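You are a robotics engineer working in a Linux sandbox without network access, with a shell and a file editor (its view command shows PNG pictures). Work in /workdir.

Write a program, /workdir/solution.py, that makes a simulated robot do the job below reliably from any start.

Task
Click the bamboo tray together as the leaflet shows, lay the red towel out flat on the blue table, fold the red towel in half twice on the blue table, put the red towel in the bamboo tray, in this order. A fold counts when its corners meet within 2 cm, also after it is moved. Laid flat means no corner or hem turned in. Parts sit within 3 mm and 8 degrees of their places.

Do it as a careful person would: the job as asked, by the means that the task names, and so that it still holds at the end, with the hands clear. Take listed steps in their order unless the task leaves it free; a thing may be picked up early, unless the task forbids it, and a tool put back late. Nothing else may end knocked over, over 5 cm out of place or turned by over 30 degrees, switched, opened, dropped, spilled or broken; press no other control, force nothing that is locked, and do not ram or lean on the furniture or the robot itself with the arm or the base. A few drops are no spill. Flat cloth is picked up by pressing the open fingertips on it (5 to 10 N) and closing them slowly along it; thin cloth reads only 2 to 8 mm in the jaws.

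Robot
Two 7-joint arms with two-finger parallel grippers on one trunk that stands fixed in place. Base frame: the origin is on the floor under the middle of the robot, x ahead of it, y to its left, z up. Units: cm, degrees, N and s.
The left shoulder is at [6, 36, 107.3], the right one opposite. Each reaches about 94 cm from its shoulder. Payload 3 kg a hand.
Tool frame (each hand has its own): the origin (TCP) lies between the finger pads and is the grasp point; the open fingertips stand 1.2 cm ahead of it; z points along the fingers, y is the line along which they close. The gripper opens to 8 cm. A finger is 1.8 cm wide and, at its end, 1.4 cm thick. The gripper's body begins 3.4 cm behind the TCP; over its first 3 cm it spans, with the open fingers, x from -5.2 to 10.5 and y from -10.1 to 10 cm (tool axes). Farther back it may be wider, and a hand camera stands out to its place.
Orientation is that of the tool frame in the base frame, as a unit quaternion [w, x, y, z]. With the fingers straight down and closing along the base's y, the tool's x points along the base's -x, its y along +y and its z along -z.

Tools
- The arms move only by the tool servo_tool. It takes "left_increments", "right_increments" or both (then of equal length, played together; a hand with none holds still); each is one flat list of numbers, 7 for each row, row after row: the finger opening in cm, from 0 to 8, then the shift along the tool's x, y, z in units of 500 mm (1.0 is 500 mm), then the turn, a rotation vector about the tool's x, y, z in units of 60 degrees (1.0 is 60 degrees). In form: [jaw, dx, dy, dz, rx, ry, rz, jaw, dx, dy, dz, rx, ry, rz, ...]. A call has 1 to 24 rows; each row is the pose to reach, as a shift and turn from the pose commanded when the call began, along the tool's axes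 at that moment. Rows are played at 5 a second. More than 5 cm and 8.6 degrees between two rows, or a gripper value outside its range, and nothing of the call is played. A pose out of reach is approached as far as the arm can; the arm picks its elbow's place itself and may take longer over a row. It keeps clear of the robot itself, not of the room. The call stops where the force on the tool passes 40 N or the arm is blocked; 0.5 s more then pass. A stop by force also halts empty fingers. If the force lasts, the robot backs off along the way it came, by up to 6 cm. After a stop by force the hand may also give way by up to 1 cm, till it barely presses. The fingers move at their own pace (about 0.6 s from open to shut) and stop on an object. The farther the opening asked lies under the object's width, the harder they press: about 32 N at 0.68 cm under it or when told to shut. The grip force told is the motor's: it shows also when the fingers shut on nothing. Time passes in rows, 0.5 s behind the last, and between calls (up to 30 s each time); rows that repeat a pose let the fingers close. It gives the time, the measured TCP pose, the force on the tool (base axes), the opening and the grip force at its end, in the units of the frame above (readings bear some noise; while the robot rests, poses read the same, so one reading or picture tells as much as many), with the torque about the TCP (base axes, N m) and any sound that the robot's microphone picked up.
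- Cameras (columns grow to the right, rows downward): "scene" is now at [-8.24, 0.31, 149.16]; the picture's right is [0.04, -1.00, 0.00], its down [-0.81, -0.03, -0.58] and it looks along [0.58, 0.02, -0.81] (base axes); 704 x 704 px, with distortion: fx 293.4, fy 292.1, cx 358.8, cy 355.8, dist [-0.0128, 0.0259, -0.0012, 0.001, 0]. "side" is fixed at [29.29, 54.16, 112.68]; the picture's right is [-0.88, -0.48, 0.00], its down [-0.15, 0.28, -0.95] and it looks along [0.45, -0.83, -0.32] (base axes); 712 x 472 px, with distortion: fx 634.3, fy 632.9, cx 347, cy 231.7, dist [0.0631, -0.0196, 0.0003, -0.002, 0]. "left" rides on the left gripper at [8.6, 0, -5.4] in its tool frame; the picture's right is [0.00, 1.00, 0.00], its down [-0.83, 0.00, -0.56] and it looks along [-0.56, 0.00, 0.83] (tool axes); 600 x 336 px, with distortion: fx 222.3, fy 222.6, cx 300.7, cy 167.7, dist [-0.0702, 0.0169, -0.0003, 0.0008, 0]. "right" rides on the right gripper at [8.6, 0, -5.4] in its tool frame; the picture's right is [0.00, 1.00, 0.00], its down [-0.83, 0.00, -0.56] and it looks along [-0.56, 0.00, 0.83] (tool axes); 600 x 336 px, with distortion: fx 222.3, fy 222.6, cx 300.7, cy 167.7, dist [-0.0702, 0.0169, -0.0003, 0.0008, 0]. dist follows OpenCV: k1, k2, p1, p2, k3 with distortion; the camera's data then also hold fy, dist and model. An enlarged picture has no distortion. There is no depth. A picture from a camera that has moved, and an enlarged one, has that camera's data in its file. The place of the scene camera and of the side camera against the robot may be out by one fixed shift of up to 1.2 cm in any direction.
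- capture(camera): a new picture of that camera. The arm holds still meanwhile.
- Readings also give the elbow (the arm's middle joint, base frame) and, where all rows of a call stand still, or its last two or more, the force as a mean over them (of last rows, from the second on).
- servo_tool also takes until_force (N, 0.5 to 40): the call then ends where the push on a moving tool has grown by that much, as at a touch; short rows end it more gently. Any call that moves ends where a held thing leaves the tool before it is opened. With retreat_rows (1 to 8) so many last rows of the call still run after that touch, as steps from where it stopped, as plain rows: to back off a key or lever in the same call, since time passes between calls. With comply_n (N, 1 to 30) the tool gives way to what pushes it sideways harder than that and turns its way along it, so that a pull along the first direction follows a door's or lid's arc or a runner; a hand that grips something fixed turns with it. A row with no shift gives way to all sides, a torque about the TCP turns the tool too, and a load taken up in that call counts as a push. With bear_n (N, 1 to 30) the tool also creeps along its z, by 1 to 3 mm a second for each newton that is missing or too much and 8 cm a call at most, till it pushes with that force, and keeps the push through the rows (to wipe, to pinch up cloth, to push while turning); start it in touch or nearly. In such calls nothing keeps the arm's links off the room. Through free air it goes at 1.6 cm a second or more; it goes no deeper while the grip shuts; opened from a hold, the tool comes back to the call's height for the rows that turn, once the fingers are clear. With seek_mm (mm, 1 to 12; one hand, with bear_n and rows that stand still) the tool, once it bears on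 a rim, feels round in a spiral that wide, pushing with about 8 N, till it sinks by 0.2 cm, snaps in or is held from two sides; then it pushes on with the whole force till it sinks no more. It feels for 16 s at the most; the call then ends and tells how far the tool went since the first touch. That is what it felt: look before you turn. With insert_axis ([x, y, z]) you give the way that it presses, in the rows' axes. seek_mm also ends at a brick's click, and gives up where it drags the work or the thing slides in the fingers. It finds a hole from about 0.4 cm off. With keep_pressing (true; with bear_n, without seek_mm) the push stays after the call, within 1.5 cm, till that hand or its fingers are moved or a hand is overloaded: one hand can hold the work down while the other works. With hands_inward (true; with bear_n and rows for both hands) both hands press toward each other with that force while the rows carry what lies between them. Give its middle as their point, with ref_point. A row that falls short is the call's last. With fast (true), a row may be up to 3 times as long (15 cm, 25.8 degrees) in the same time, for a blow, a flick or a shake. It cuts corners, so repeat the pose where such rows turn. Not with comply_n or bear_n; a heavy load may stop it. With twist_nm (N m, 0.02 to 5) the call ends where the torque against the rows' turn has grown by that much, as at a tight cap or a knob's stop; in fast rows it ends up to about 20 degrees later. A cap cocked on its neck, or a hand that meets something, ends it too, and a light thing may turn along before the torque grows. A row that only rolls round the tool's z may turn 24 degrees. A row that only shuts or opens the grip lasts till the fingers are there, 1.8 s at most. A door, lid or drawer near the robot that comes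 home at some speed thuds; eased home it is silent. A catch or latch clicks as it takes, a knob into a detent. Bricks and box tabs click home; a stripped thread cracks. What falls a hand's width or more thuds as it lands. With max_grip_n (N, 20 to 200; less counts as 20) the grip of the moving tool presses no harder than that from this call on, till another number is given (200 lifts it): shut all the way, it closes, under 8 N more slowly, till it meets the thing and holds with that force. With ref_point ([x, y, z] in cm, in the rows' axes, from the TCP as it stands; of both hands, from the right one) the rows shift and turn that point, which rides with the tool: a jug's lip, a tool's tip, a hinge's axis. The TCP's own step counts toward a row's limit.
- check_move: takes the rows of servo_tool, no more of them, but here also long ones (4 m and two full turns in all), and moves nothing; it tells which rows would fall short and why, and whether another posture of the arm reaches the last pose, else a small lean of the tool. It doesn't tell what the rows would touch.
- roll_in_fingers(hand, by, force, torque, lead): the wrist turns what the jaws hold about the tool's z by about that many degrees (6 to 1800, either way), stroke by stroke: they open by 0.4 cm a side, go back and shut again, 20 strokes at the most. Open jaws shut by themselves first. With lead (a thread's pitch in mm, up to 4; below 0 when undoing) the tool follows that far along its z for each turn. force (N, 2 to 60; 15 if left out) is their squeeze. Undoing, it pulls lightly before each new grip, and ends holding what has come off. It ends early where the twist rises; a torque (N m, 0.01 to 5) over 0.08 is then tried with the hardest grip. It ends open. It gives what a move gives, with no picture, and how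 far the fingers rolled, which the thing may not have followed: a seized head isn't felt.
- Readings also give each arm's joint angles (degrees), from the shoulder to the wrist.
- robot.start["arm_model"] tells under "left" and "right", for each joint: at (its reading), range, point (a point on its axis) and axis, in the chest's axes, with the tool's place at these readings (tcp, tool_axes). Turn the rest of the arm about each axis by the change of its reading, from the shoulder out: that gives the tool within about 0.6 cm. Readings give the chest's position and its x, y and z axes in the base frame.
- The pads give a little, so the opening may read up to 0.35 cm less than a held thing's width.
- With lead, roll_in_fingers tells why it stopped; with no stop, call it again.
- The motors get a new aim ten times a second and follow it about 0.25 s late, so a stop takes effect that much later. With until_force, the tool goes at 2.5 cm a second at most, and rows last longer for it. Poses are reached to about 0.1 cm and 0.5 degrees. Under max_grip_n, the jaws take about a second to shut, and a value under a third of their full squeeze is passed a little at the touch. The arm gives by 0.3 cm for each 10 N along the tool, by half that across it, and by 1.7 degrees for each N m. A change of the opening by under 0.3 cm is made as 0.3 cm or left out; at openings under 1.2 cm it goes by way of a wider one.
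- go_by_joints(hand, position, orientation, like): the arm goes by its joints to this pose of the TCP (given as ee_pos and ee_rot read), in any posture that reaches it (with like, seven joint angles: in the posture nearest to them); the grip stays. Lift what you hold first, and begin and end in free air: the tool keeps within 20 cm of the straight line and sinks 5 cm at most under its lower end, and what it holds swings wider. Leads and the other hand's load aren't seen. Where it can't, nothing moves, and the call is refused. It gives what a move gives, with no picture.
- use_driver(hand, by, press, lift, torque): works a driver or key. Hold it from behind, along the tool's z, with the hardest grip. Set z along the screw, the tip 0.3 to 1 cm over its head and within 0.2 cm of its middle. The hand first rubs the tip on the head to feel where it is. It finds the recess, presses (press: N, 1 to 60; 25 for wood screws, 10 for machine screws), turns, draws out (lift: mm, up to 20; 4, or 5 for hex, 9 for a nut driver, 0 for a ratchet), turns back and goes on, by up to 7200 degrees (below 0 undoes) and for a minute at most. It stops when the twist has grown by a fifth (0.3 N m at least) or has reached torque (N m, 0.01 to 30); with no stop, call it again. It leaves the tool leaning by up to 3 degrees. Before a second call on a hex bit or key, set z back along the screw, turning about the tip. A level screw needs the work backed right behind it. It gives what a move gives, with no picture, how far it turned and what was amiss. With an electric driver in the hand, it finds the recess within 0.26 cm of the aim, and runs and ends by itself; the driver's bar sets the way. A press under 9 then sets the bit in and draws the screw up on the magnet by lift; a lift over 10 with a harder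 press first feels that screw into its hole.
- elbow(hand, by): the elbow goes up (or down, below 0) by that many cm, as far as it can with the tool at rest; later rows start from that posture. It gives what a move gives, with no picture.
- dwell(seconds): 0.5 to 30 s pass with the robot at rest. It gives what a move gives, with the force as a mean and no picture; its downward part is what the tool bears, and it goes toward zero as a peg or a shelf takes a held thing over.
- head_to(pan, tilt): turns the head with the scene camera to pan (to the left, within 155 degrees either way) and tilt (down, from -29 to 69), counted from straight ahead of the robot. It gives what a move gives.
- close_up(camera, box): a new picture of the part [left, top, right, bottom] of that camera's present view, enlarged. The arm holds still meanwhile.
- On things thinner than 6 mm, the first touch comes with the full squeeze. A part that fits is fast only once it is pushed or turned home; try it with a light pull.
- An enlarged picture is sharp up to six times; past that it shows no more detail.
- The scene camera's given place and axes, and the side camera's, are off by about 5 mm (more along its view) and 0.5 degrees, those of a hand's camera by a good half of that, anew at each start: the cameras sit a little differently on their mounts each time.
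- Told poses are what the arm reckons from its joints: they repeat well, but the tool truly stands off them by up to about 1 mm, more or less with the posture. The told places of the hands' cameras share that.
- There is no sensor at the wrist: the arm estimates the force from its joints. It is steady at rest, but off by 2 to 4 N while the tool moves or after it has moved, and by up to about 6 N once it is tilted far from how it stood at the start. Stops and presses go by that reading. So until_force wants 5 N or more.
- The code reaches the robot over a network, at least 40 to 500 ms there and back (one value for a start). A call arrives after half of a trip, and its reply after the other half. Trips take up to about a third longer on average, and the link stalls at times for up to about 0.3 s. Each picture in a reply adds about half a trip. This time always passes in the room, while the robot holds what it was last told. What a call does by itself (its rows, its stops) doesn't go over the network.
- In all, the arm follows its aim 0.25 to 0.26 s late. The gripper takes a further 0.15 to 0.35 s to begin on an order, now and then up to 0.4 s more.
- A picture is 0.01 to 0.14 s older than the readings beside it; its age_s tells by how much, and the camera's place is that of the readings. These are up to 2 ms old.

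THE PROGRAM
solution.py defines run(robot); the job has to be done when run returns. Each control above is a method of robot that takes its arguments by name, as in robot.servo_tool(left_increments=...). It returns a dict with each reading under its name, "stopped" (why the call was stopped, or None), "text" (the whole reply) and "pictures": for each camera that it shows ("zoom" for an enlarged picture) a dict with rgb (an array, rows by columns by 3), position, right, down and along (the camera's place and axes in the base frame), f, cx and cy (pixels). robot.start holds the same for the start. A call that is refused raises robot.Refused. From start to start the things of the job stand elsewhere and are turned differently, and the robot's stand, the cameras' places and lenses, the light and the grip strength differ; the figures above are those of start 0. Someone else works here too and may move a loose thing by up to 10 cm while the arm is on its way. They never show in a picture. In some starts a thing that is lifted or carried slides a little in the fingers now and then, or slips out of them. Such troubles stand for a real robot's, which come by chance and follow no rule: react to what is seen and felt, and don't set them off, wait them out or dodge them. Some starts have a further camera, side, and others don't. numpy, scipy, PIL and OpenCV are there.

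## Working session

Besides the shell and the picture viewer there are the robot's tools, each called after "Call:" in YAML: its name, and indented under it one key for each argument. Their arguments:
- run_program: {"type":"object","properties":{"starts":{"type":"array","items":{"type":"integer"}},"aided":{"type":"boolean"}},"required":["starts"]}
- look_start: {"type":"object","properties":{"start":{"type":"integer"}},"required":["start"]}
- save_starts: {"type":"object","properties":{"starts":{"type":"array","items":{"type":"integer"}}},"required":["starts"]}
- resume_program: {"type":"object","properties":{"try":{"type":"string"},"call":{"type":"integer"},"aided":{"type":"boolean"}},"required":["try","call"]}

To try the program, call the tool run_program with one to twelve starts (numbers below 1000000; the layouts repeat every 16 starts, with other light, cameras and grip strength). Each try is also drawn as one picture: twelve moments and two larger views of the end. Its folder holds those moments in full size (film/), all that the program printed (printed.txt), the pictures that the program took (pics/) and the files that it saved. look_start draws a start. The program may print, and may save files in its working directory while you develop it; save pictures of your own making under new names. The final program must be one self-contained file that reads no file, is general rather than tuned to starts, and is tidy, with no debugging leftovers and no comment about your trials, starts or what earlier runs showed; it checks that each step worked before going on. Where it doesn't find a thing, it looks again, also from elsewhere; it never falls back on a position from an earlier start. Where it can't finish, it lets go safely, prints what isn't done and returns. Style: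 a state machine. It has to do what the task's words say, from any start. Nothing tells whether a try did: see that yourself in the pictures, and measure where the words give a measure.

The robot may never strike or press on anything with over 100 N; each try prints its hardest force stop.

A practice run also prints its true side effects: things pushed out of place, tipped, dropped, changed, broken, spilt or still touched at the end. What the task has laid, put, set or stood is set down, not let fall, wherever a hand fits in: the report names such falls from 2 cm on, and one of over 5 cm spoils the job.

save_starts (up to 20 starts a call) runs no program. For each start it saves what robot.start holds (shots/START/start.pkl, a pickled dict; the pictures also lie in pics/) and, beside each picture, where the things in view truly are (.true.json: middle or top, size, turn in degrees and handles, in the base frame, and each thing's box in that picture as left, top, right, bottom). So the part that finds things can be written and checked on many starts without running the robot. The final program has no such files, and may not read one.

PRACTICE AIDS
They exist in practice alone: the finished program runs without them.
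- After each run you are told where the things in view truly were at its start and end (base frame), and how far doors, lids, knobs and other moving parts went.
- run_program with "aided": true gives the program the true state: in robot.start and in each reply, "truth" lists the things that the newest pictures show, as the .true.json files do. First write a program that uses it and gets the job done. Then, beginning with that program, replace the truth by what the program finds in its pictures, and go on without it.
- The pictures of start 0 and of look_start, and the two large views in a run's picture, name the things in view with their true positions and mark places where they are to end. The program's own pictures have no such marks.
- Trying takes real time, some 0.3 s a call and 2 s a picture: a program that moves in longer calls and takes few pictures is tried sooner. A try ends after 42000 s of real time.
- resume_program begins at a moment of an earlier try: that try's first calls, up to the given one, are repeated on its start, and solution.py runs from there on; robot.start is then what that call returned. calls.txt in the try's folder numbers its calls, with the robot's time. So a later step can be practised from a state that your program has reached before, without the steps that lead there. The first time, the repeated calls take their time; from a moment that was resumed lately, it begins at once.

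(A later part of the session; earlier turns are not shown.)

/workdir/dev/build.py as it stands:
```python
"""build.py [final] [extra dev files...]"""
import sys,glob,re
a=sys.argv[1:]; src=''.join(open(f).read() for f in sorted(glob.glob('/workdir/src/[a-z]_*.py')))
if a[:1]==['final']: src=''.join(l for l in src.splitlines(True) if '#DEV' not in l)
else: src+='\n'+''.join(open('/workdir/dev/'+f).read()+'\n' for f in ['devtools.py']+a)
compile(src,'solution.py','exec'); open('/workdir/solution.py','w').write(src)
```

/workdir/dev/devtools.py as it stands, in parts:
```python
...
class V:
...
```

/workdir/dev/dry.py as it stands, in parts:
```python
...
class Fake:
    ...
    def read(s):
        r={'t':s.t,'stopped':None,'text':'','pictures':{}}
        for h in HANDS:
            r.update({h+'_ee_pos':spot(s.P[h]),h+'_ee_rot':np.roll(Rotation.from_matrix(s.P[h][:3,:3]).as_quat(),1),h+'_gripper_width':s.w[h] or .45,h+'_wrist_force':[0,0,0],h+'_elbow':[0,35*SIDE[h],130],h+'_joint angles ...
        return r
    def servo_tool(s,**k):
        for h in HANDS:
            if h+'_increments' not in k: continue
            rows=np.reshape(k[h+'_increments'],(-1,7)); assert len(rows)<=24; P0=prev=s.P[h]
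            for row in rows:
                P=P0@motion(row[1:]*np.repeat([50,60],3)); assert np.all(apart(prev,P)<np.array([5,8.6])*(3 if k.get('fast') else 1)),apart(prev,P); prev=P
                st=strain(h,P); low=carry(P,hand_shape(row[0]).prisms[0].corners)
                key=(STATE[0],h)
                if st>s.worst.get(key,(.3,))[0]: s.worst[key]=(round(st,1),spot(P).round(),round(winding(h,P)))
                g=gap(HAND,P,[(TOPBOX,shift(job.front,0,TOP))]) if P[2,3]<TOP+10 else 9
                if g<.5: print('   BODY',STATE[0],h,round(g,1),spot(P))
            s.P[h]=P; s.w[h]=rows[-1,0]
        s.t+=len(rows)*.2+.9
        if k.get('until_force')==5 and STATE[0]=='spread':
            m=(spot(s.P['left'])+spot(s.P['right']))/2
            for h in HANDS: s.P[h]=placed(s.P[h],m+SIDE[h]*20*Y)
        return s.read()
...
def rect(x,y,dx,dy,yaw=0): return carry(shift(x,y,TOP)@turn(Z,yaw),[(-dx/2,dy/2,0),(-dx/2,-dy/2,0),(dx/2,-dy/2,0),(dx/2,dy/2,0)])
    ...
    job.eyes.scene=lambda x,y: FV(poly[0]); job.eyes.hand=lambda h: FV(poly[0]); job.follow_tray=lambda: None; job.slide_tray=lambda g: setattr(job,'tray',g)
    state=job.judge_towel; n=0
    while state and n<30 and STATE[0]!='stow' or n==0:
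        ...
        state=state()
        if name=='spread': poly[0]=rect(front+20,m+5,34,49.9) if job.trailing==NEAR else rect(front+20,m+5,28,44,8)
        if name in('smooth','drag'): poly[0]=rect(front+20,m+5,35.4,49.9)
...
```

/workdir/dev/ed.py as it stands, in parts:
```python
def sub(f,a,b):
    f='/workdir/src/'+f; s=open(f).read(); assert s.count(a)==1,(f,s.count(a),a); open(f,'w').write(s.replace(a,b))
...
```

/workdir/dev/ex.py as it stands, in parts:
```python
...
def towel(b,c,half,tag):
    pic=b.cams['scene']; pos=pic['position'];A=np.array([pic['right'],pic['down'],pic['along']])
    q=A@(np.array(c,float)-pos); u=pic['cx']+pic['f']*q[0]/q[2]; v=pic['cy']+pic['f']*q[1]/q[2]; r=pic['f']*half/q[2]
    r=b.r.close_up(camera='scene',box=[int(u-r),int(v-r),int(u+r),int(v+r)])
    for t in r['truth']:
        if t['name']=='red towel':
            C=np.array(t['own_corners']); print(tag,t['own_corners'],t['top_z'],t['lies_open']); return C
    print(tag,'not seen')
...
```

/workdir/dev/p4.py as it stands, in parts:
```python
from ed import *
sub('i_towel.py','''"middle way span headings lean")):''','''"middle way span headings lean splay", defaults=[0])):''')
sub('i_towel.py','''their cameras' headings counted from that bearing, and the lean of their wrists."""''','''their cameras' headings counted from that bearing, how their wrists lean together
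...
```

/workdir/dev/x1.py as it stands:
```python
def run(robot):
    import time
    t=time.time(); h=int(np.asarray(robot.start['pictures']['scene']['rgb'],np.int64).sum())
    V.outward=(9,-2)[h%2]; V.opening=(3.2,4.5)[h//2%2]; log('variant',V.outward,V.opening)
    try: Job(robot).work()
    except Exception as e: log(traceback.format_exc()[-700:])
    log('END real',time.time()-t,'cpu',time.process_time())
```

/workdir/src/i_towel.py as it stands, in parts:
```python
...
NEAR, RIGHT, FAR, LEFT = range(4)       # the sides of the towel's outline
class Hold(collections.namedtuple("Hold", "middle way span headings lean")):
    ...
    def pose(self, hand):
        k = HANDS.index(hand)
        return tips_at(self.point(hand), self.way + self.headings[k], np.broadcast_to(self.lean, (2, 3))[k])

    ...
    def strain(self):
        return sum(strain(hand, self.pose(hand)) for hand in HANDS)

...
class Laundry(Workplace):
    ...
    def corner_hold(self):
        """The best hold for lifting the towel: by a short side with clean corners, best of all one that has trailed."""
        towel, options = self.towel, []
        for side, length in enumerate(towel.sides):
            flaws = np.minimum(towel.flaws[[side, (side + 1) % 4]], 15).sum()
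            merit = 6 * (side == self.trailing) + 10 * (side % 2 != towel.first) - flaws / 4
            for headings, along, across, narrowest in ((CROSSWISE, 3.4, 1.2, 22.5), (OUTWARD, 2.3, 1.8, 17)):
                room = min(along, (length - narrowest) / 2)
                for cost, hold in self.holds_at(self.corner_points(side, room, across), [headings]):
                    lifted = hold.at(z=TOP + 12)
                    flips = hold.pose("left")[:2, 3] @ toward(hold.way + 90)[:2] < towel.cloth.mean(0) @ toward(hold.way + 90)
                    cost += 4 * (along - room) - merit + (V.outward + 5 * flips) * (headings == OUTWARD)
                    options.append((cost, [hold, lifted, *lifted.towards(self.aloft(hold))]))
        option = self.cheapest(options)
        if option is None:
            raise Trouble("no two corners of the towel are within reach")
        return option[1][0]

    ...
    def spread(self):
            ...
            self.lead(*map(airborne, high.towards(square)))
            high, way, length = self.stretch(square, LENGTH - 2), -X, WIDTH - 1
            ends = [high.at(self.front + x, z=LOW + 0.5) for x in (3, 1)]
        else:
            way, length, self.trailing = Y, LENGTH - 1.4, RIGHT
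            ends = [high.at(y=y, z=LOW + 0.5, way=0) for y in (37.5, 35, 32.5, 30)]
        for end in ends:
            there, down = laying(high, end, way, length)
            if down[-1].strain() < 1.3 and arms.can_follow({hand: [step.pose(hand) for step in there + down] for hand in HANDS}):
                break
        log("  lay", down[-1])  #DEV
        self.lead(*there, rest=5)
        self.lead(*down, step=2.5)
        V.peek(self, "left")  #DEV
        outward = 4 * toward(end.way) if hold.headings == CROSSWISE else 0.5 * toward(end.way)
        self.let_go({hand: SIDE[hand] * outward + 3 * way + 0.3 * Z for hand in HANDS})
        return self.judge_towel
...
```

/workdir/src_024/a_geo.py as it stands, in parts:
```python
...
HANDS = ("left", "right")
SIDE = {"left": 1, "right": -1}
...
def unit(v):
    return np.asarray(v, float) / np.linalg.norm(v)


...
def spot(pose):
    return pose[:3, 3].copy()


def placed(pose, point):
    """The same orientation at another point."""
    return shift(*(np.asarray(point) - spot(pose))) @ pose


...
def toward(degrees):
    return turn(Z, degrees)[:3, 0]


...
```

```bash
cd /workdir/dev && python3 - <<'E'
from ed import *
f='i_towel.py'
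sub(f,'''flips = hold.pose("left")[:2, 3] @ toward(hold.way + 90)[:2] < towel.cloth.mean(0) @ toward(hold.way + 90)''','''flips = (towel.cloth.mean(0) - hold.middle) @ toward(hold.way + 90) > 0''')
sub(f,'down[-1].strain() < 1.3','down[-1].strain() < 1.7')
s=open('dry.py').read()
s=s.replace("if name=='spread': poly[0]=rect(front+20,m+5,34,49.9) if job.trailing==NEAR else rect(front+20,m+5,28,44,8)","if name=='spread': ns+=1; poly[0]=rect(front+19,13,34,49.9) if ns>1 else rect(front+19,13,30,47,3)")
s=s.replace("state=job.judge_towel; n=0","state=job.judge_towel; n=0; ns=0")
s=s.replace("for h in HANDS: s.P[h]=placed(s.P[h],m+SIDE[h]*20*Y)","d=spot(s.P['left'])-spot(s.P['right']); sp=min(np.linalg.norm(d),41 if V.lay=='B' else 24)\n            for h in HANDS: s.P[h]=placed(s.P[h],spot(s.P[h])-SIDE[h]*unit(d)*(np.linalg.norm(d)-sp)/2)")
s=s.replace("s.w[h] or .45","s.w[h] or .33")
open('dry.py','w').write(s)
E
python3 dry.py | grep -v "seen\|towel 0\|peek\|front edge\|tugged\|pinch \[" | cut -c1-260 | awk '/#####/{n++} n==3||n==5||n==7||/BODY|^[0-9]+ \{|Trace|Error/' | head -120
```

```text
   BODY fold left 0.3 [80.45  1.71 76.06]
   BODY fold left 0.3 [80.45 -0.29 76.06]
   BODY fold left 0.3 [80.45 -0.29 76.06]
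98 {('drag', 'right'): (np.float64(0.8), array([ 85., -11.,  76.]), -13), ('fold', 'right'): (np.float64(0.8), array([ 50.,  34., 102.]), -58), ('fold', 'left'): (np.float64(1.1), array([80., -4., 78.]), -28), ('judge_towel', 'left'): (np.float64(1.0), array([
   BODY fold left 0.3 [65.45 -9.24 76.06]
   BODY fold left 0.3 [ 65.45 -11.24  76.06]
   BODY fold left 0.3 [ 65.45 -11.24  76.06]
98 {('fold_again', 'left'): (np.float64(0.7), array([28., 11., 87.]), 42)}
##### 40.3 5 heap A
== spread 0
  from above [54.3 34.5 54.3 15.5 74.3 15.5 74.3 34.5] [3. 3. 3. 3.]
   option 5.20 Hold([56.1  25.   74.85] way 90 span 17.0 (0, 180) lean [  0.   0.  -0. -10.])
  hold Hold([56.1  25.   74.85] way 90 span 17.0 (0, 180) lean [  0.   0.  -0. -10.]) trailing None
  stretched 24.00 0.33 0.33
  lay Hold([59.  35.  75.2] way 0 span 23.5 [  0. 180.] lean [ -0.   0.   0. -21.])
== spread 50
   option -10.89 Hold([60.48 -9.18 75.02] way 3 span 23.3 (90, 270) lean [ -1.  21.   1. -10.])
  hold Hold([60.48 -9.18 75.02] way 3 span 23.3 (90, 270) lean [ -1.  21.   1. -10.]) trailing 1
  stretched 24.01 0.33 0.33
  lay Hold([59.  37.5 75.2] way 0 span 23.5 [ 90. 270.] lean [ -0.  -0.   0. -21.])
  slack [-0.1 -0.1 -0.1  1.4  1.4  1.4] 0
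== smooth 88
   option -2.40 Hold([59.3  -9.49 75.02] way 180 span 29.6 (0, 0) lean [-21.   0. -10.   0.])
  slack [0.15 0.15 0.15 0.15 0.15 0.15] 1
== fold 101
  crease Hold([60.42 13.38 74.95] way 0 span 30.2 (180, 180) lean [-19.  -0. -19.  -0.]) bow 0.00
   BODY fold left 0.3 [75.45 -1.94 76.06]
   BODY fold left 0.3 [75.45 -3.94 76.06]
   BODY fold left 0.3 [75.45 -3.94 76.06]
== draw_to_edge 125
== fold_again 137
  clamped [(0.33, array([0, 0, 0])), (0.33, array([0, 0, 0]))] [40.4  18.45 74.6 ]
  out 0 1.98 [69.12 18.45 88.  ] tail [43.3  20.75 74.  ] [43.3 -4.  74. ]
== draw_to_edge 172
== stow 184
  tray [ 54.8  -41.58  74.  ] 90.00 goal [ 54.8  -24.12  74.  ] False
184 {('spread', 'right'): (np.float64(1.8), array([43., 40., 77.]), 26), ('judge_towel', 'right'): (np.float64(1.7), array([43., 40., 96.]), 26), ('spread', 'left'): (np.float64(0.6), array([72., -8., 76.]), 53), ('fold', 'left'): (np.float64(0.3), array([75.,
   BODY fold left 0.3 [75.45 -1.94 76.06]
   BODY fold left 0.3 [75.45 -3.94 76.06]
   BODY fold left 0.3 [75.45 -3.94 76.06]
192 {('spread', 'right'): (np.float64(0.6), array([47., 34., 76.]), 34), ('fold', 'left'): (np.float64(0.3), array([75., -7., 78.]), -32), ('fold_again', 'left'): (np.float64(1.5), array([38., 18., 87.]), 61)}
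##### 35.3 0 heap B
== spread 0
  from above [49.3 29.5 49.3 10.5 69.3 10.5 69.3 29.5] [3. 3. 3. 3.]
   option 5.20 Hold([51.1  20.   74.85] way 90 span 17.0 (0, 180) lean [  0.   0.  -0. -10.])
  hold Hold([51.1  20.   74.85] way 90 span 17.0 (0, 180) lean [  0.   0.  -0. -10.]) trailing None
  stretched 36.40 0.33 0.33
  stretched 41.00 0.33 0.33
  lay Hold([38.3   9.77 75.2 ] way 90 span 40.5 [  0. 180.] lean [-0.  0.  0. -0.])
== spread 50
   option -7.45 Hold([53.25 35.18 75.02] way 3 span 23.0 (90, 270) lean [ -1.  21.   1. -21.])
  hold Hold([53.25 35.18 75.02] way 3 span 23.0 (90, 270) lean [ -1.  21.   1. -21.]) trailing None
  stretched 36.40 0.33 0.33
  stretched 41.00 0.33 0.33
  lay Hold([38.3   9.77 75.2 ] way 90 span 40.5 [ 90. 270.] lean [-0.  0.  0. -0.])
  slack [-0.1 -0.1 -0.1  1.4  1.4  1.4] 0
== smooth 96
   option -2.40 Hold([54.3  -9.49 74.85] way 180 span 29.6 (0, 0) lean [-10.   0.  -0.   0.])
  slack [0.15 0.15 0.15 0.15 0.15 0.15] 1
== fold 109
  crease Hold([55.42  9.88 74.95] way 0 span 30.2 (180, 180) lean [-19.  -0. -19.  -0.]) bow 0.00
   BODY fold left 0.3 [70.45 -5.59 76.06]
   BODY fold left 0.3 [70.45 -7.59 76.06]
   BODY fold left 0.3 [70.45 -7.59 76.06]
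== draw_to_edge 133
== fold_again 145
  clamped [(0.33, array([0, 0, 0])), (0.33, array([0, 0, 0]))] [35.4  14.95 74.6 ]
  out 0 1.96 [64.14 14.95 88.  ] tail [38.3  17.25 74.  ] [38.3  -7.75 74.  ]
== draw_to_edge 180
== stow 192
  tray [ 49.8  -45.23  74.  ] 90.00 goal [ 50.   -27.75  74.  ] False
192 {('fold_again', 'left'): (np.float64(1.6), array([33., 15., 87.]), 52)}
   BODY fold left 0.3 [80.45  1.71 76.06]
   BODY fold left 0.3 [80.45 -0.29 76.06]
   BODY fold left 0.3 [80.45 -0.29 76.06]
194 {('spread', 'right'): (np.float64(1.9), array([52., 34., 76.]), 37), ('fold', 'right'): (np.float64(0.8), array([ 50.,  34., 102.]), -58), ('fold', 'left'): (np.float64(1.1), array([80., -4., 78.]), -28), ('judge_towel', 'left'): (np.float64(1.0), array([8
##### 45.3 -5 turned B
== drag 0
   option 1.01 Hold([56.48 21.23 74.7 ] way 112 span 43.1 (90, 90) lean [-0. -0. -0. -0.])
  slack [0.15 0.15 0.15 0.15 0.15 0.15] 0
== fold 15
  crease Hold([65.42 17.12 74.95] way 0 span 30.2 (180, 180) lean [-19.  -0. -19.  -0.]) bow 0.00
   BODY fold left 0.3 [80.45  1.71 76.06]
   BODY fold left 0.3 [80.45 -0.29 76.06]
   BODY fold left 0.3 [80.45 -0.29 76.06]
== draw_to_edge 39
== fold_again 52
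  clamped [(0.33, array([0, 0, 0])), (0.33, array([0, 0, 0]))] [45.4 22.2 74.6]
  out 0 1.98 [74.12 22.2  88.  ] tail [48.3 24.5 74. ] [48.3  -0.25 74.  ]
== draw_to_edge 87
== stow 99
  tray [ 59.8  -37.93  74.  ] 90.00 goal [ 59.8  -20.38  74.  ] False
99 {('fold', 'right'): (np.float64(0.8), array([ 50.,  34., 102.]), -58), ('fold', 'left'): (np.float64(1.1), array([80., -4., 78.]), -28), ('judge_towel', 'left'): (np.float64(1.0), array([80., -4., 96.]), -28), ('fold_again', 'left'): (np.float64(0.8), array
```

```bash
cd /workdir && python3 dev/build.py x1.py
```

```text
(no output)
```

Call:
run_program:
  starts: [260,262,263,265,266,267,269,271,264,257,256,261]
  aided: true

```text
start 260: the program ran to its end; ended at 658 s after 328 calls; force stops 0; side effects: red towel is still touched; picture: runs/027_start260/film.png
truly, at the start (base frame, cm): bamboo tray middle [60.1, -40.2, 75.7], turned 30.0 degrees; back board middle [67.3, -5.2, 76.6], turned -83.0 degrees; name block middle [72.2, -3.1, 76.1], turned -103.0 degrees; black side rail middle [46.3, -0.2, 74.8], turned -93.0 degrees; black side rail middle [57.2, -9.5, 74.8], turned 180.0 degrees; red towel middle [59.0, 20.0, 75.9], its own corners [[49.7, 30.1, 76.2], [51.1, 10.4, 74.1], [70.0, 12.7, 74.5], [70.1, 26.8, 74.1]], 23% lying open; blue table top [71.5, 0.0, 74.0], turned -90.0 degrees; bamboo tray top [60.1, -40.2, 74.6], turned 30.0 degrees
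truly, at the end (base frame, cm): bamboo tray middle [50.1, -47.0, 75.7], turned 1.0 degrees; back board middle [49.8, -31.6, 77.2], turned -179.0 degrees; name block middle [50.4, -62.4, 76.7], turned -178.0 degrees; black side rail middle [38.4, -47.2, 78.2], turned -179.0 degrees; black side rail middle [61.8, -46.8, 78.2], turned 1.0 degrees; red towel middle [58.0, 6.8, 76.2], its own corners [[52.2, -9.9, 76.1], [66.5, -15.5, 74.2], [61.4, 22.4, 79.3], [45.3, 13.9, 74.6]], 38% lying open; blue table top [71.5, 0.0, 74.0], turned -90.0 degrees; bamboo tray top [50.1, -47.0, 74.6], turned 1.0 degrees; leaflet middle [92.3, 0.7, 87.3], turned -95.0 degrees
spread: the towel has slipped out of the fingers
spread: the hands do not get through with the towel
spread: the towel has slipped out of the fingers

start 262: the program ran to its end; ended at 713 s after 368 calls; force stops 1, the hardest at 56 N; side effects: none; picture: runs/027_start262/film.png
truly, at the start (base frame, cm): bamboo tray middle [71.5, -47.8, 75.7], turned 87.0 degrees; back board middle [75.6, -14.5, 76.6], turned -64.0 degrees; name block middle [59.4, -23.1, 76.1], turned -168.0 degrees; black side rail middle [68.0, 1.6, 74.8], turned -95.0 degrees; black side rail middle [59.7, -13.1, 74.8], turned 65.0 degrees; red towel middle [64.0, 15.1, 75.9], its own corners [[54.6, 25.2, 76.2], [56.1, 5.4, 74.1], [75.0, 7.8, 74.5], [75.1, 21.8, 74.1]], 23% lying open; blue table top [76.5, -5.0, 74.0], turned -90.0 degrees; bamboo tray top [71.5, -47.8, 74.6], turned 87.0 degrees; leaflet middle [92.9, 1.9, 87.3], turned -83.0 degrees
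truly, at the end (base frame, cm): bamboo tray middle [54.6, -26.3, 75.7], turned 0.0 degrees; back board middle [54.7, -10.9, 77.2], turned 179.0 degrees; name block middle [54.6, -41.7, 76.7], turned -180.0 degrees; black side rail middle [42.9, -26.3, 78.2], turned 0.0 degrees; black side rail middle [66.3, -26.4, 78.2], turned 180.0 degrees; red towel middle [54.0, -26.1, 75.1], its own corners [[46.0, -14.2, 75.7], [45.3, -14.3, 74.7], [44.3, -15.9, 75.6], [46.4, -14.1, 74.8]], 28% lying open; blue table top [76.5, -5.0, 74.0], turned -90.0 degrees; bamboo tray top [54.6, -26.3, 74.6], turned 0.0 degrees
align: what the hand held has slipped out of it
pick: what the hand held has slipped out of it

start 263: the program ran to its end; ended at 638 s after 318 calls; force stops 0; side effects: none; picture: runs/027_start263/film.png
truly, at the start (base frame, cm): bamboo tray middle [56.5, -39.9, 75.7], turned 6.0 degrees; back board middle [71.9, -5.4, 76.6], turned -70.0 degrees; name block middle [62.8, -3.0, 76.1], turned 10.0 degrees; black side rail middle [57.9, -12.3, 74.8], turned -43.0 degrees; black side rail middle [48.9, 0.1, 74.8], turned -88.0 degrees; red towel middle [59.0, 15.1, 75.9], its own corners [[49.6, 25.2, 76.2], [51.1, 5.4, 74.1], [70.0, 7.7, 74.5], [70.1, 21.8, 74.1]], 23% lying open; blue table top [71.5, -5.0, 74.0], turned -90.0 degrees; bamboo tray top [56.5, -39.9, 74.6], turned 6.0 degrees
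truly, at the end (base frame, cm): bamboo tray middle [50.1, -50.7, 75.7], turned 1.0 degrees; back board middle [49.9, -35.3, 77.2], turned -179.0 degrees; name block middle [50.4, -66.1, 76.7], turned 2.0 degrees; black side rail middle [61.8, -50.5, 78.2], turned -179.0 degrees; black side rail middle [38.4, -50.9, 78.2], turned -179.0 degrees; red towel middle [58.4, 5.0, 75.6], its own corners [[57.7, 5.2, 74.3], [57.6, 4.1, 74.9], [56.8, 6.4, 74.1], [62.6, -5.6, 74.7]], 20% lying open; blue table top [71.5, -5.0, 74.0], turned -90.0 degrees; bamboo tray top [50.1, -50.7, 74.6], turned 1.0 degrees
spread: the towel has slipped out of the fingers
spread: the towel has slipped out of the fingers
spread: a hand was stopped on its way: stopped in row 12 (left hand): the arm was blocked (arm near the other arm); the commanded pose is now the measured one
spread: the towel does not come up in the fingers
spread: a hand was stopped on its way: stopped in row 12 (left hand): the arm was blocked (arm near the other arm); the commanded pose is now the measured one
spread: a hand was stopped on its way: stopped in row 12 (left hand): the arm was blocked (arm near the other arm); the commanded pose is now the measured one
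spread: a hand was stopped on its way: stopped in row 12 (left hand): the arm was blocked (arm near the other arm); the commanded pose is now the measured one
spread: a hand was stopped on its way: stopped in row 12 (left hand): the arm was blocked (arm near the other arm); the commanded pose is now the measured one
spread: a hand was stopped on its way: stopped in row 12 (left hand): the arm was blocked (arm near the other arm); the commanded pose is now the measured one
Not done: lay the towel flat, fold it, fold it again, put it in the tray.

start 265: the program ran to its end; ended at 689 s after 337 calls; force stops 0; side effects: pressed on wallx- with the arm or base; picture: runs/027_start265/film.png
truly, at the start (base frame, cm): bamboo tray middle [68.0, -25.5, 75.7], turned -89.0 degrees; back board middle [76.1, 1.5, 76.6], turned -78.0 degrees; name block middle [71.4, -9.1, 76.1], turned -176.0 degrees; black side rail middle [64.1, 10.3, 74.8], turned 99.0 degrees; black side rail middle [51.6, -5.8, 75.7], turned -83.0 degrees; red towel middle [64.0, 25.1, 75.9], its own corners [[54.6, 35.2, 76.2], [56.1, 15.4, 74.1], [75.0, 17.7, 74.5], [75.1, 31.8, 74.1]], 23% lying open; blue table top [76.5, 5.0, 74.0], turned -90.0 degrees; bamboo tray top [68.0, -25.5, 74.6], turned -89.0 degrees; leaflet middle [91.2, 11.2, 87.3], turned -93.0 degrees
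truly, at the end (base frame, cm): bamboo tray middle [54.8, -42.2, 75.7], turned -1.0 degrees; back board middle [55.0, -26.8, 77.2], turned 0.0 degrees; name block middle [54.5, -57.6, 76.7], turned -1.0 degrees; black side rail middle [66.5, -42.3, 78.2], turned -1.0 degrees; black side rail middle [43.1, -42.0, 78.2], turned -1.0 degrees; red towel middle [56.6, -17.6, 75.5], its own corners [[46.5, -19.3, 77.4], [75.3, -18.8, 75.3], [69.9, -13.2, 74.1], [39.9, -20.1, 74.1]], 22% lying open; blue table top [76.5, 5.0, 74.0], turned -90.0 degrees; bamboo tray top [54.8, -42.2, 74.6], turned -1.0 degrees
spread: what the hand held has slipped out of it
spread: the hands do not get through with the towel
recover: a hand was stopped on its way: stopped in row 2 (right hand): the arm was blocked (forearm on something outside); the commanded pose is now the measured one
recover: a hand was stopped on its way: stopped in row 3 (right hand): the arm was blocked (forearm on something outside); the commanded pose is now the measured one

start 266: the program ran to its end; ended at 901 s after 400 calls; force stops 1, the hardest at 40 N; side effects: none; picture: runs/027_start266/film.png
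truly, at the start (base frame, cm): bamboo tray middle [61.8, -47.8, 75.7], turned 172.0 degrees; back board middle [72.8, -8.7, 76.6], turned -81.0 degrees; name block middle [80.6, -15.3, 76.1], turned 27.0 degrees; black side rail middle [53.4, -20.7, 74.8], turned -115.0 degrees; black side rail middle [58.3, -5.4, 74.8], turned 95.0 degrees; red towel middle [64.0, 10.1, 75.9], its own corners [[54.6, 20.2, 76.2], [56.1, 0.4, 74.1], [75.0, 2.7, 74.5], [75.1, 16.8, 74.1]], 23% lying open; blue table top [76.5, -10.0, 74.0], turned -90.0 degrees; bamboo tray top [61.8, -47.8, 74.6], turned 172.0 degrees
truly, at the end (base frame, cm): bamboo tray middle [54.8, -47.5, 75.7], turned 180.0 degrees; back board middle [54.8, -62.9, 77.2], turned -180.0 degrees; name block middle [54.9, -32.1, 76.7], turned -180.0 degrees; black side rail middle [43.1, -47.5, 78.2], turned 180.0 degrees; black side rail middle [66.5, -47.6, 78.2], turned 0.0 degrees; red towel middle [58.1, 20.6, 74.4], its own corners [[70.4, -3.9, 74.1], [39.5, -1.3, 73.7], [44.2, 35.0, 75.7], [70.5, 36.7, 74.2]], 83% lying open; bamboo tray top [54.8, -47.5, 74.6], turned 180.0 degrees
align: what the hand held has slipped out of it
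stand_up: the left hand has missed the board
insert: the block has not gone down into its slot
spread: the hands do not get through with the towel

start 267: the program ran to its end; ended at 660 s after 335 calls; force stops 0; side effects: none; picture: runs/027_start267/film.png
truly, at the start (base frame, cm): bamboo tray middle [62.7, -31.3, 75.7], turned 179.0 degrees; back board middle [76.5, 0.2, 76.6], turned -80.0 degrees; name block middle [84.3, -12.3, 76.1], turned 156.0 degrees; black side rail middle [63.3, -7.7, 74.8], turned -103.0 degrees; black side rail middle [58.7, 2.6, 74.8], turned -69.0 degrees; red towel middle [64.0, 20.1, 75.9], its own corners [[54.6, 30.2, 76.2], [56.1, 10.4, 74.1], [75.0, 12.7, 74.5], [75.1, 26.8, 74.1]], 23% lying open; blue table top [76.5, 0.0, 74.0], turned -90.0 degrees; bamboo tray top [62.7, -31.3, 74.6], turned 179.0 degrees
truly, at the end (base frame, cm): bamboo tray middle [54.9, -47.1, 75.7], turned 180.0 degrees; back board middle [54.9, -62.5, 77.2], turned -180.0 degrees; name block middle [55.1, -31.7, 76.7], turned 179.0 degrees; black side rail middle [43.2, -47.0, 78.2], turned 180.0 degrees; black side rail middle [66.6, -47.1, 78.2], turned 180.0 degrees; red towel middle [60.6, 22.7, 74.4], its own corners [[78.1, 5.7, 74.1], [45.1, 5.2, 74.1], [44.3, 37.4, 75.6], [75.8, 38.1, 77.1]], 81% lying open; blue table top [76.5, 0.0, 74.0], turned -90.0 degrees; bamboo tray top [54.9, -47.1, 74.6], turned 180.0 degrees
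spread: the hands do not get through with the towel
spread: the hands do not get through with the towel

start 269: the program ran to its end; ended at 713 s after 344 calls; force stops 0; side effects: none; picture: runs/027_start269/film.png
truly, at the start (base frame, cm): bamboo tray middle [68.3, -33.5, 75.7], turned -17.0 degrees; back board middle [77.5, -0.6, 76.6], turned -86.0 degrees; name block middle [74.1, 3.6, 76.1], turned 92.0 degrees; black side rail middle [56.3, 10.6, 74.8], turned -84.0 degrees; black side rail middle [56.9, -6.3, 74.8], turned -111.0 degrees; red towel middle [64.0, 25.1, 75.9], its own corners [[54.6, 35.2, 76.2], [56.1, 15.4, 74.1], [75.0, 17.8, 74.5], [75.1, 31.8, 74.1]], 23% lying open; blue table top [76.5, 5.0, 74.0], turned -90.0 degrees; bamboo tray top [68.3, -33.5, 74.6], turned -17.0 degrees
truly, at the end (base frame, cm): bamboo tray middle [54.8, -42.0, 75.7], turned 0.0 degrees; back board middle [54.8, -26.5, 77.2], turned 1.0 degrees; name block middle [54.9, -57.4, 76.7], turned 0.0 degrees; black side rail middle [66.5, -41.9, 78.2], turned -180.0 degrees; black side rail middle [43.1, -42.0, 78.2], turned -180.0 degrees; red towel middle [47.3, 6.0, 74.5], its own corners [[38.7, 18.2, 74.7], [39.7, 18.2, 74.3], [38.5, 16.7, 74.2], [39.1, 17.6, 74.3]], 26% lying open; blue table top [76.5, 5.0, 74.0], turned -90.0 degrees; bamboo tray top [54.8, -42.0, 74.6], turned 0.0 degrees
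spread: the fingers do not get down to the towel

start 271: the program ran to its end; ended at 761 s after 342 calls; force stops 2, the hardest at 40 N; side effects: none; picture: runs/027_start271/film.png
truly, at the start (base frame, cm): bamboo tray middle [67.3, -50.4, 75.7], turned -105.0 degrees; back board middle [76.5, -15.4, 76.6], turned -115.0 degrees; name block middle [62.4, -28.2, 76.1], turned 123.0 degrees; black side rail middle [52.8, -10.1, 74.8], turned 79.0 degrees; black side rail middle [48.9, -25.7, 74.8], turned 131.0 degrees; red towel middle [64.0, 5.1, 75.9], its own corners [[54.6, 15.2, 76.2], [56.1, -4.6, 74.1], [75.0, -2.3, 74.5], [75.1, 11.8, 74.1]], 23% lying open; blue table top [76.5, -15.0, 74.0], turned -90.0 degrees; bamboo tray top [67.3, -50.4, 74.6], turned -105.0 degrees
truly, at the end (base frame, cm): bamboo tray middle [54.9, -47.9, 75.7], turned -178.0 degrees; back board middle [55.5, -63.4, 77.2], turned -178.0 degrees; name block middle [54.4, -32.6, 76.7], turned -179.0 degrees; black side rail middle [43.2, -48.4, 78.2], turned -178.0 degrees; black side rail middle [66.6, -47.5, 78.2], turned -178.0 degrees; red towel middle [64.2, 21.7, 74.4], its own corners [[43.8, 42.7, 74.1], [73.1, 39.8, 74.5], [85.2, 1.8, 74.1], [50.9, -4.1, 74.1]], 88% lying open; blue table top [76.5, -15.0, 74.0], turned -90.0 degrees; bamboo tray top [54.9, -47.9, 74.6], turned -178.0 degrees
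spread: the towel has slipped out of the fingers
spread: the towel does not come up in the fingers
spread: the towel does not come up in the fingers

start 264: the program ran to its end; ended at 690 s after 328 calls; force stops 2, the hardest at 45 N; side effects: red towel is still touched; picture: runs/027_start264/film.png
truly, at the start (base frame, cm): bamboo tray middle [63.9, -47.9, 75.7], turned -11.0 degrees; back board middle [70.4, -18.9, 76.6], turned -84.0 degrees; name block middle [79.3, -24.4, 76.1], turned 34.0 degrees; black side rail middle [43.3, -19.7, 74.8], turned 38.0 degrees; black side rail middle [61.4, -16.2, 74.8], turned 142.0 degrees; red towel middle [60.0, 10.6, 74.1], its own corners [[48.7, -18.4, 74.1], [82.8, -10.1, 74.1], [71.3, 38.5, 74.1], [36.8, 30.2, 74.1]], 100% lying open; blue table top [71.5, -15.0, 74.0], turned -90.0 degrees; bamboo tray top [63.9, -47.9, 74.6], turned -11.0 degrees
truly, at the end (base frame, cm): bamboo tray middle [50.1, -51.2, 75.7], turned 0.0 degrees; back board middle [50.2, -35.8, 77.2], turned 0.0 degrees; name block middle [50.0, -66.6, 76.7], turned 1.0 degrees; black side rail middle [38.4, -51.2, 78.2], turned 0.0 degrees; black side rail middle [61.8, -51.3, 78.2], turned 0.0 degrees; red towel middle [53.5, 19.5, 75.6], its own corners [[37.3, 36.0, 74.3], [69.0, 38.4, 74.1], [69.5, -0.5, 74.1], [43.0, 1.6, 76.0]], 69% lying open; blue table top [71.5, -15.0, 74.0], turned -90.0 degrees; bamboo tray top [50.1, -51.2, 74.6], turned 0.0 degrees; leaflet middle [95.4, -20.0, 87.3], turned -90.0 degrees
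spread: the towel has slipped out of the fingers
spread: the towel does not come up in the fingers
spread: the towel has slipped out of the fingers

start 257: the program ran to its end; ended at 666 s after 333 calls; force stops 1, the hardest at 56 N; side effects: none; picture: runs/027_start257/film.png
truly, at the start (base frame, cm): bamboo tray middle [58.2, -40.4, 75.7], turned 73.0 degrees; back board middle [66.3, -9.3, 76.7], turned -92.0 degrees; name block middle [56.6, -13.0, 76.1], turned -89.0 degrees; black side rail middle [74.2, -6.9, 74.8], turned 10.0 degrees; black side rail middle [40.4, -14.1, 75.7], turned -119.0 degrees; red towel middle [53.7, 18.5, 74.1], its own corners [[31.8, -3.6, 74.1], [66.9, -8.9, 74.1], [75.2, 39.6, 74.1], [40.2, 45.7, 74.1]], 100% lying open; blue table top [66.5, -5.0, 74.0], turned -90.0 degrees; bamboo tray top [58.2, -40.4, 74.6], turned 73.0 degrees; leaflet middle [90.4, -10.6, 87.3], turned -88.0 degrees
truly, at the end (base frame, cm): bamboo tray middle [50.0, -51.8, 75.7], turned 0.0 degrees; back board middle [49.9, -36.4, 77.2], turned -180.0 degrees; name block middle [50.1, -67.2, 76.7], turned -179.0 degrees; black side rail middle [38.3, -51.9, 78.2], turned -179.0 degrees; black side rail middle [61.7, -51.7, 78.2], turned -180.0 degrees; red towel middle [47.3, 36.4, 75.2], its own corners [[59.3, 38.0, 74.9], [59.4, 38.5, 74.6], [59.8, 39.3, 74.2], [58.5, 37.3, 75.7]], 18% lying open; blue table top [66.5, -5.0, 74.0], turned -90.0 degrees; bamboo tray top [50.0, -51.8, 74.6], turned 0.0 degrees
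stow: the hands do not get through with the towel
judge_towel: the left arm finds no posture: it found no way there; nothing moved
spread: what the hand held has slipped out of it
recover: the left arm finds no posture: it found no way there; nothing moved

start 256: the program ran to its end; ended at 627 s after 335 calls; force stops 0; side effects: none; picture: runs/027_start256/film.png
truly, at the start (base frame, cm): bamboo tray middle [73.0, -53.0, 75.7], turned -104.0 degrees; back board middle [76.8, -27.6, 76.6], turned -92.0 degrees; name block middle [67.9, -29.5, 76.1], turned -69.0 degrees; black side rail middle [76.1, -12.9, 74.8], turned -117.0 degrees; black side rail middle [51.1, -20.6, 74.8], turned -170.0 degrees; red towel middle [68.8, 11.5, 74.1], its own corners [[49.5, -12.9, 74.1], [84.3, -14.3, 76.0], [87.9, 34.9, 74.1], [52.5, 37.0, 74.1]], 100% lying open; blue table top [81.5, -15.0, 74.0], turned -90.0 degrees; bamboo tray top [73.0, -53.0, 74.6], turned -104.0 degrees; leaflet middle [96.3, -13.3, 87.3], turned -94.0 degrees
truly, at the end (base frame, cm): bamboo tray middle [59.8, -22.7, 75.7], turned -179.0 degrees; back board middle [60.0, -38.1, 77.2], turned -179.0 degrees; name block middle [59.5, -7.3, 76.7], turned 0.0 degrees; black side rail middle [71.5, -22.5, 78.2], turned 1.0 degrees; black side rail middle [48.1, -22.9, 78.2], turned -179.0 degrees; red towel middle [59.4, -22.8, 75.0], its own corners [[50.7, -11.7, 75.0], [50.6, -11.6, 74.9], [49.3, -11.8, 74.7], [52.6, -10.6, 75.1]], 28% lying open; blue table top [81.5, -15.0, 74.0], turned -90.0 degrees; bamboo tray top [59.8, -22.7, 74.6], turned -179.0 degrees
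draw_to_edge: a hand was stopped on its way: stopped in row 12 (right hand): the arm was blocked; the commanded pose is now the measured one
draw_to_edge: a hand was stopped on its way: stopped in row 12 (right hand): the arm was blocked; the commanded pose is now the measured one

start 261: the program ran to its end; ended at 681 s after 311 calls; force stops 1, the hardest at 53 N; side effects: none; picture: runs/027_start261/film.png
truly, at the start (base frame, cm): bamboo tray middle [57.3, -37.8, 75.7], turned 75.0 degrees; back board middle [73.8, -6.5, 76.6], turned -96.0 degrees; name block middle [67.5, -9.2, 76.1], turned -56.0 degrees; black side rail middle [49.1, -0.9, 74.8], turned -136.0 degrees; black side rail middle [54.4, -14.7, 74.8], turned 115.0 degrees; red towel middle [57.6, 24.2, 74.1], its own corners [[47.7, -5.0, 75.8], [81.3, 4.8, 75.2], [67.5, 52.7, 74.1], [33.5, 42.6, 73.8]], 100% lying open; blue table top [71.5, 0.0, 74.0], turned -90.0 degrees; bamboo tray top [57.3, -37.8, 74.6], turned 75.0 degrees; leaflet middle [91.1, 0.8, 87.3], turned -85.0 degrees
truly, at the end (base frame, cm): bamboo tray middle [50.0, -29.2, 75.7], turned -1.0 degrees; back board middle [50.3, -13.8, 77.2], turned 179.0 degrees; name block middle [49.8, -44.6, 76.7], turned 0.0 degrees; black side rail middle [61.7, -29.3, 78.2], turned -1.0 degrees; black side rail middle [38.3, -29.0, 78.2], turned 179.0 degrees; red towel middle [48.0, -28.9, 75.3], its own corners [[39.3, -17.9, 76.1], [40.5, -17.3, 74.8], [40.3, -17.5, 74.7], [40.4, -17.6, 75.3]], 26% lying open; blue table top [71.5, 0.0, 74.0], turned -90.0 degrees; bamboo tray top [50.0, -29.2, 74.6], turned -1.0 degrees
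pick: what the hand held has slipped out of it
pick: the block is not squarely in the fingers
```

```bash
cd /workdir && python3 dev/sumc.py 027 | cut -c1-420
```

```text
##### 256 L0 -2 3.20 asm 0
 307.1 slips 0 troubles 0
  <42:0.99 48 36 49 34> DRAG <43:1.02 49 36 49 34> 
  FOLD p0.27/0.0 p0.72 <45:0.94 44 35 47 35> SMOOTH <46:1.00 49 36 48 35> SMOOTH <47:1.02 49 36 50 35> 
  FOLD p0.86/0.56 <49:0.93 44 35 46 35> SMOOTH <50:1.00 49 36 47 35> SMOOTH <51:1.01 49 36 49 35> 
  FOLD p0.0/0.2 p0.22 <54:0.51 23 34 25 36> g1.9 DRAW_TO_EDGE TROUBLE a hand was stopped on its way: stopped in row 12 (right hand): 
  RECOVER CLEAR_TABLE <56:0.51 24 34 25 35> g1.9 DRAW_TO_EDGE TROUBLE a hand was stopped on its way: stopped in row 12 (right hand): 
  RECOVER CLEAR_TABLE <58:0.51 24 34 25 35> g1.9 DRAW_TO_EDGE <59:0.50 24 36 24 33> g1.8 FOLD_AGAIN c0.27/0.31 <63:0.28 24 19 26 19> g2.0 DRAW_TO_EDGE <64:0.28 24 19 26 18> g2.1 STOW <68:0.28 24 19 26 18> g2.1 STOW c0.49/0.47 CHECK_STOWED <72:0.29 24 20 26 18> g3.5 FINAL  [0.2, 1.4, 1.3, 2.2, 2.2, 3.5] END 2768
##### 257 L1 -2 3.20 asm 0
 257.1 slips 0 troubles 0
  <34:1.03 50 35 49 35> 
  FOLD p0.17/0.0 p0.8 <36:0.97 47 35 47 35> SMOOTH <37:0.98 47 35 47 35> SMOOTH <38:1.01 49 35 49 35> DRAG <39:1.02 49 36 49 35> 
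  FOLD p0.0/0.23 p0.25 <42:0.51 24 36 24 35> g1.1 DRAW_TO_EDGE <43:0.50 24 35 25 33> g1.2 FOLD_AGAIN c0.3/0.3 <47:0.27 24 18 25 18> g1.2 DRAW_TO_EDGE <48:0.25 23 16 25 17> g1.2 STOW <52:0.25 23 18 26 17> g1.2 STOW c0.57/0.5 TROUBLE the hands do not get through with the towel 
  RECOVER CLEAR_TABLE <58:0.15 24 11 22 10> g1.6 
  SPREAD Traceback (most recent call last):
  File "/workdir/dev/sumc.py", line 12, in <module>
    elif l.startswith('hold'): print('side',re.search(r'side (\d)',l)[1],end=' ')
                                            ~~~~~~~~~~~~~~~~~~~~~~~~~^^^
TypeError: 'NoneType' object is not subscriptable
```

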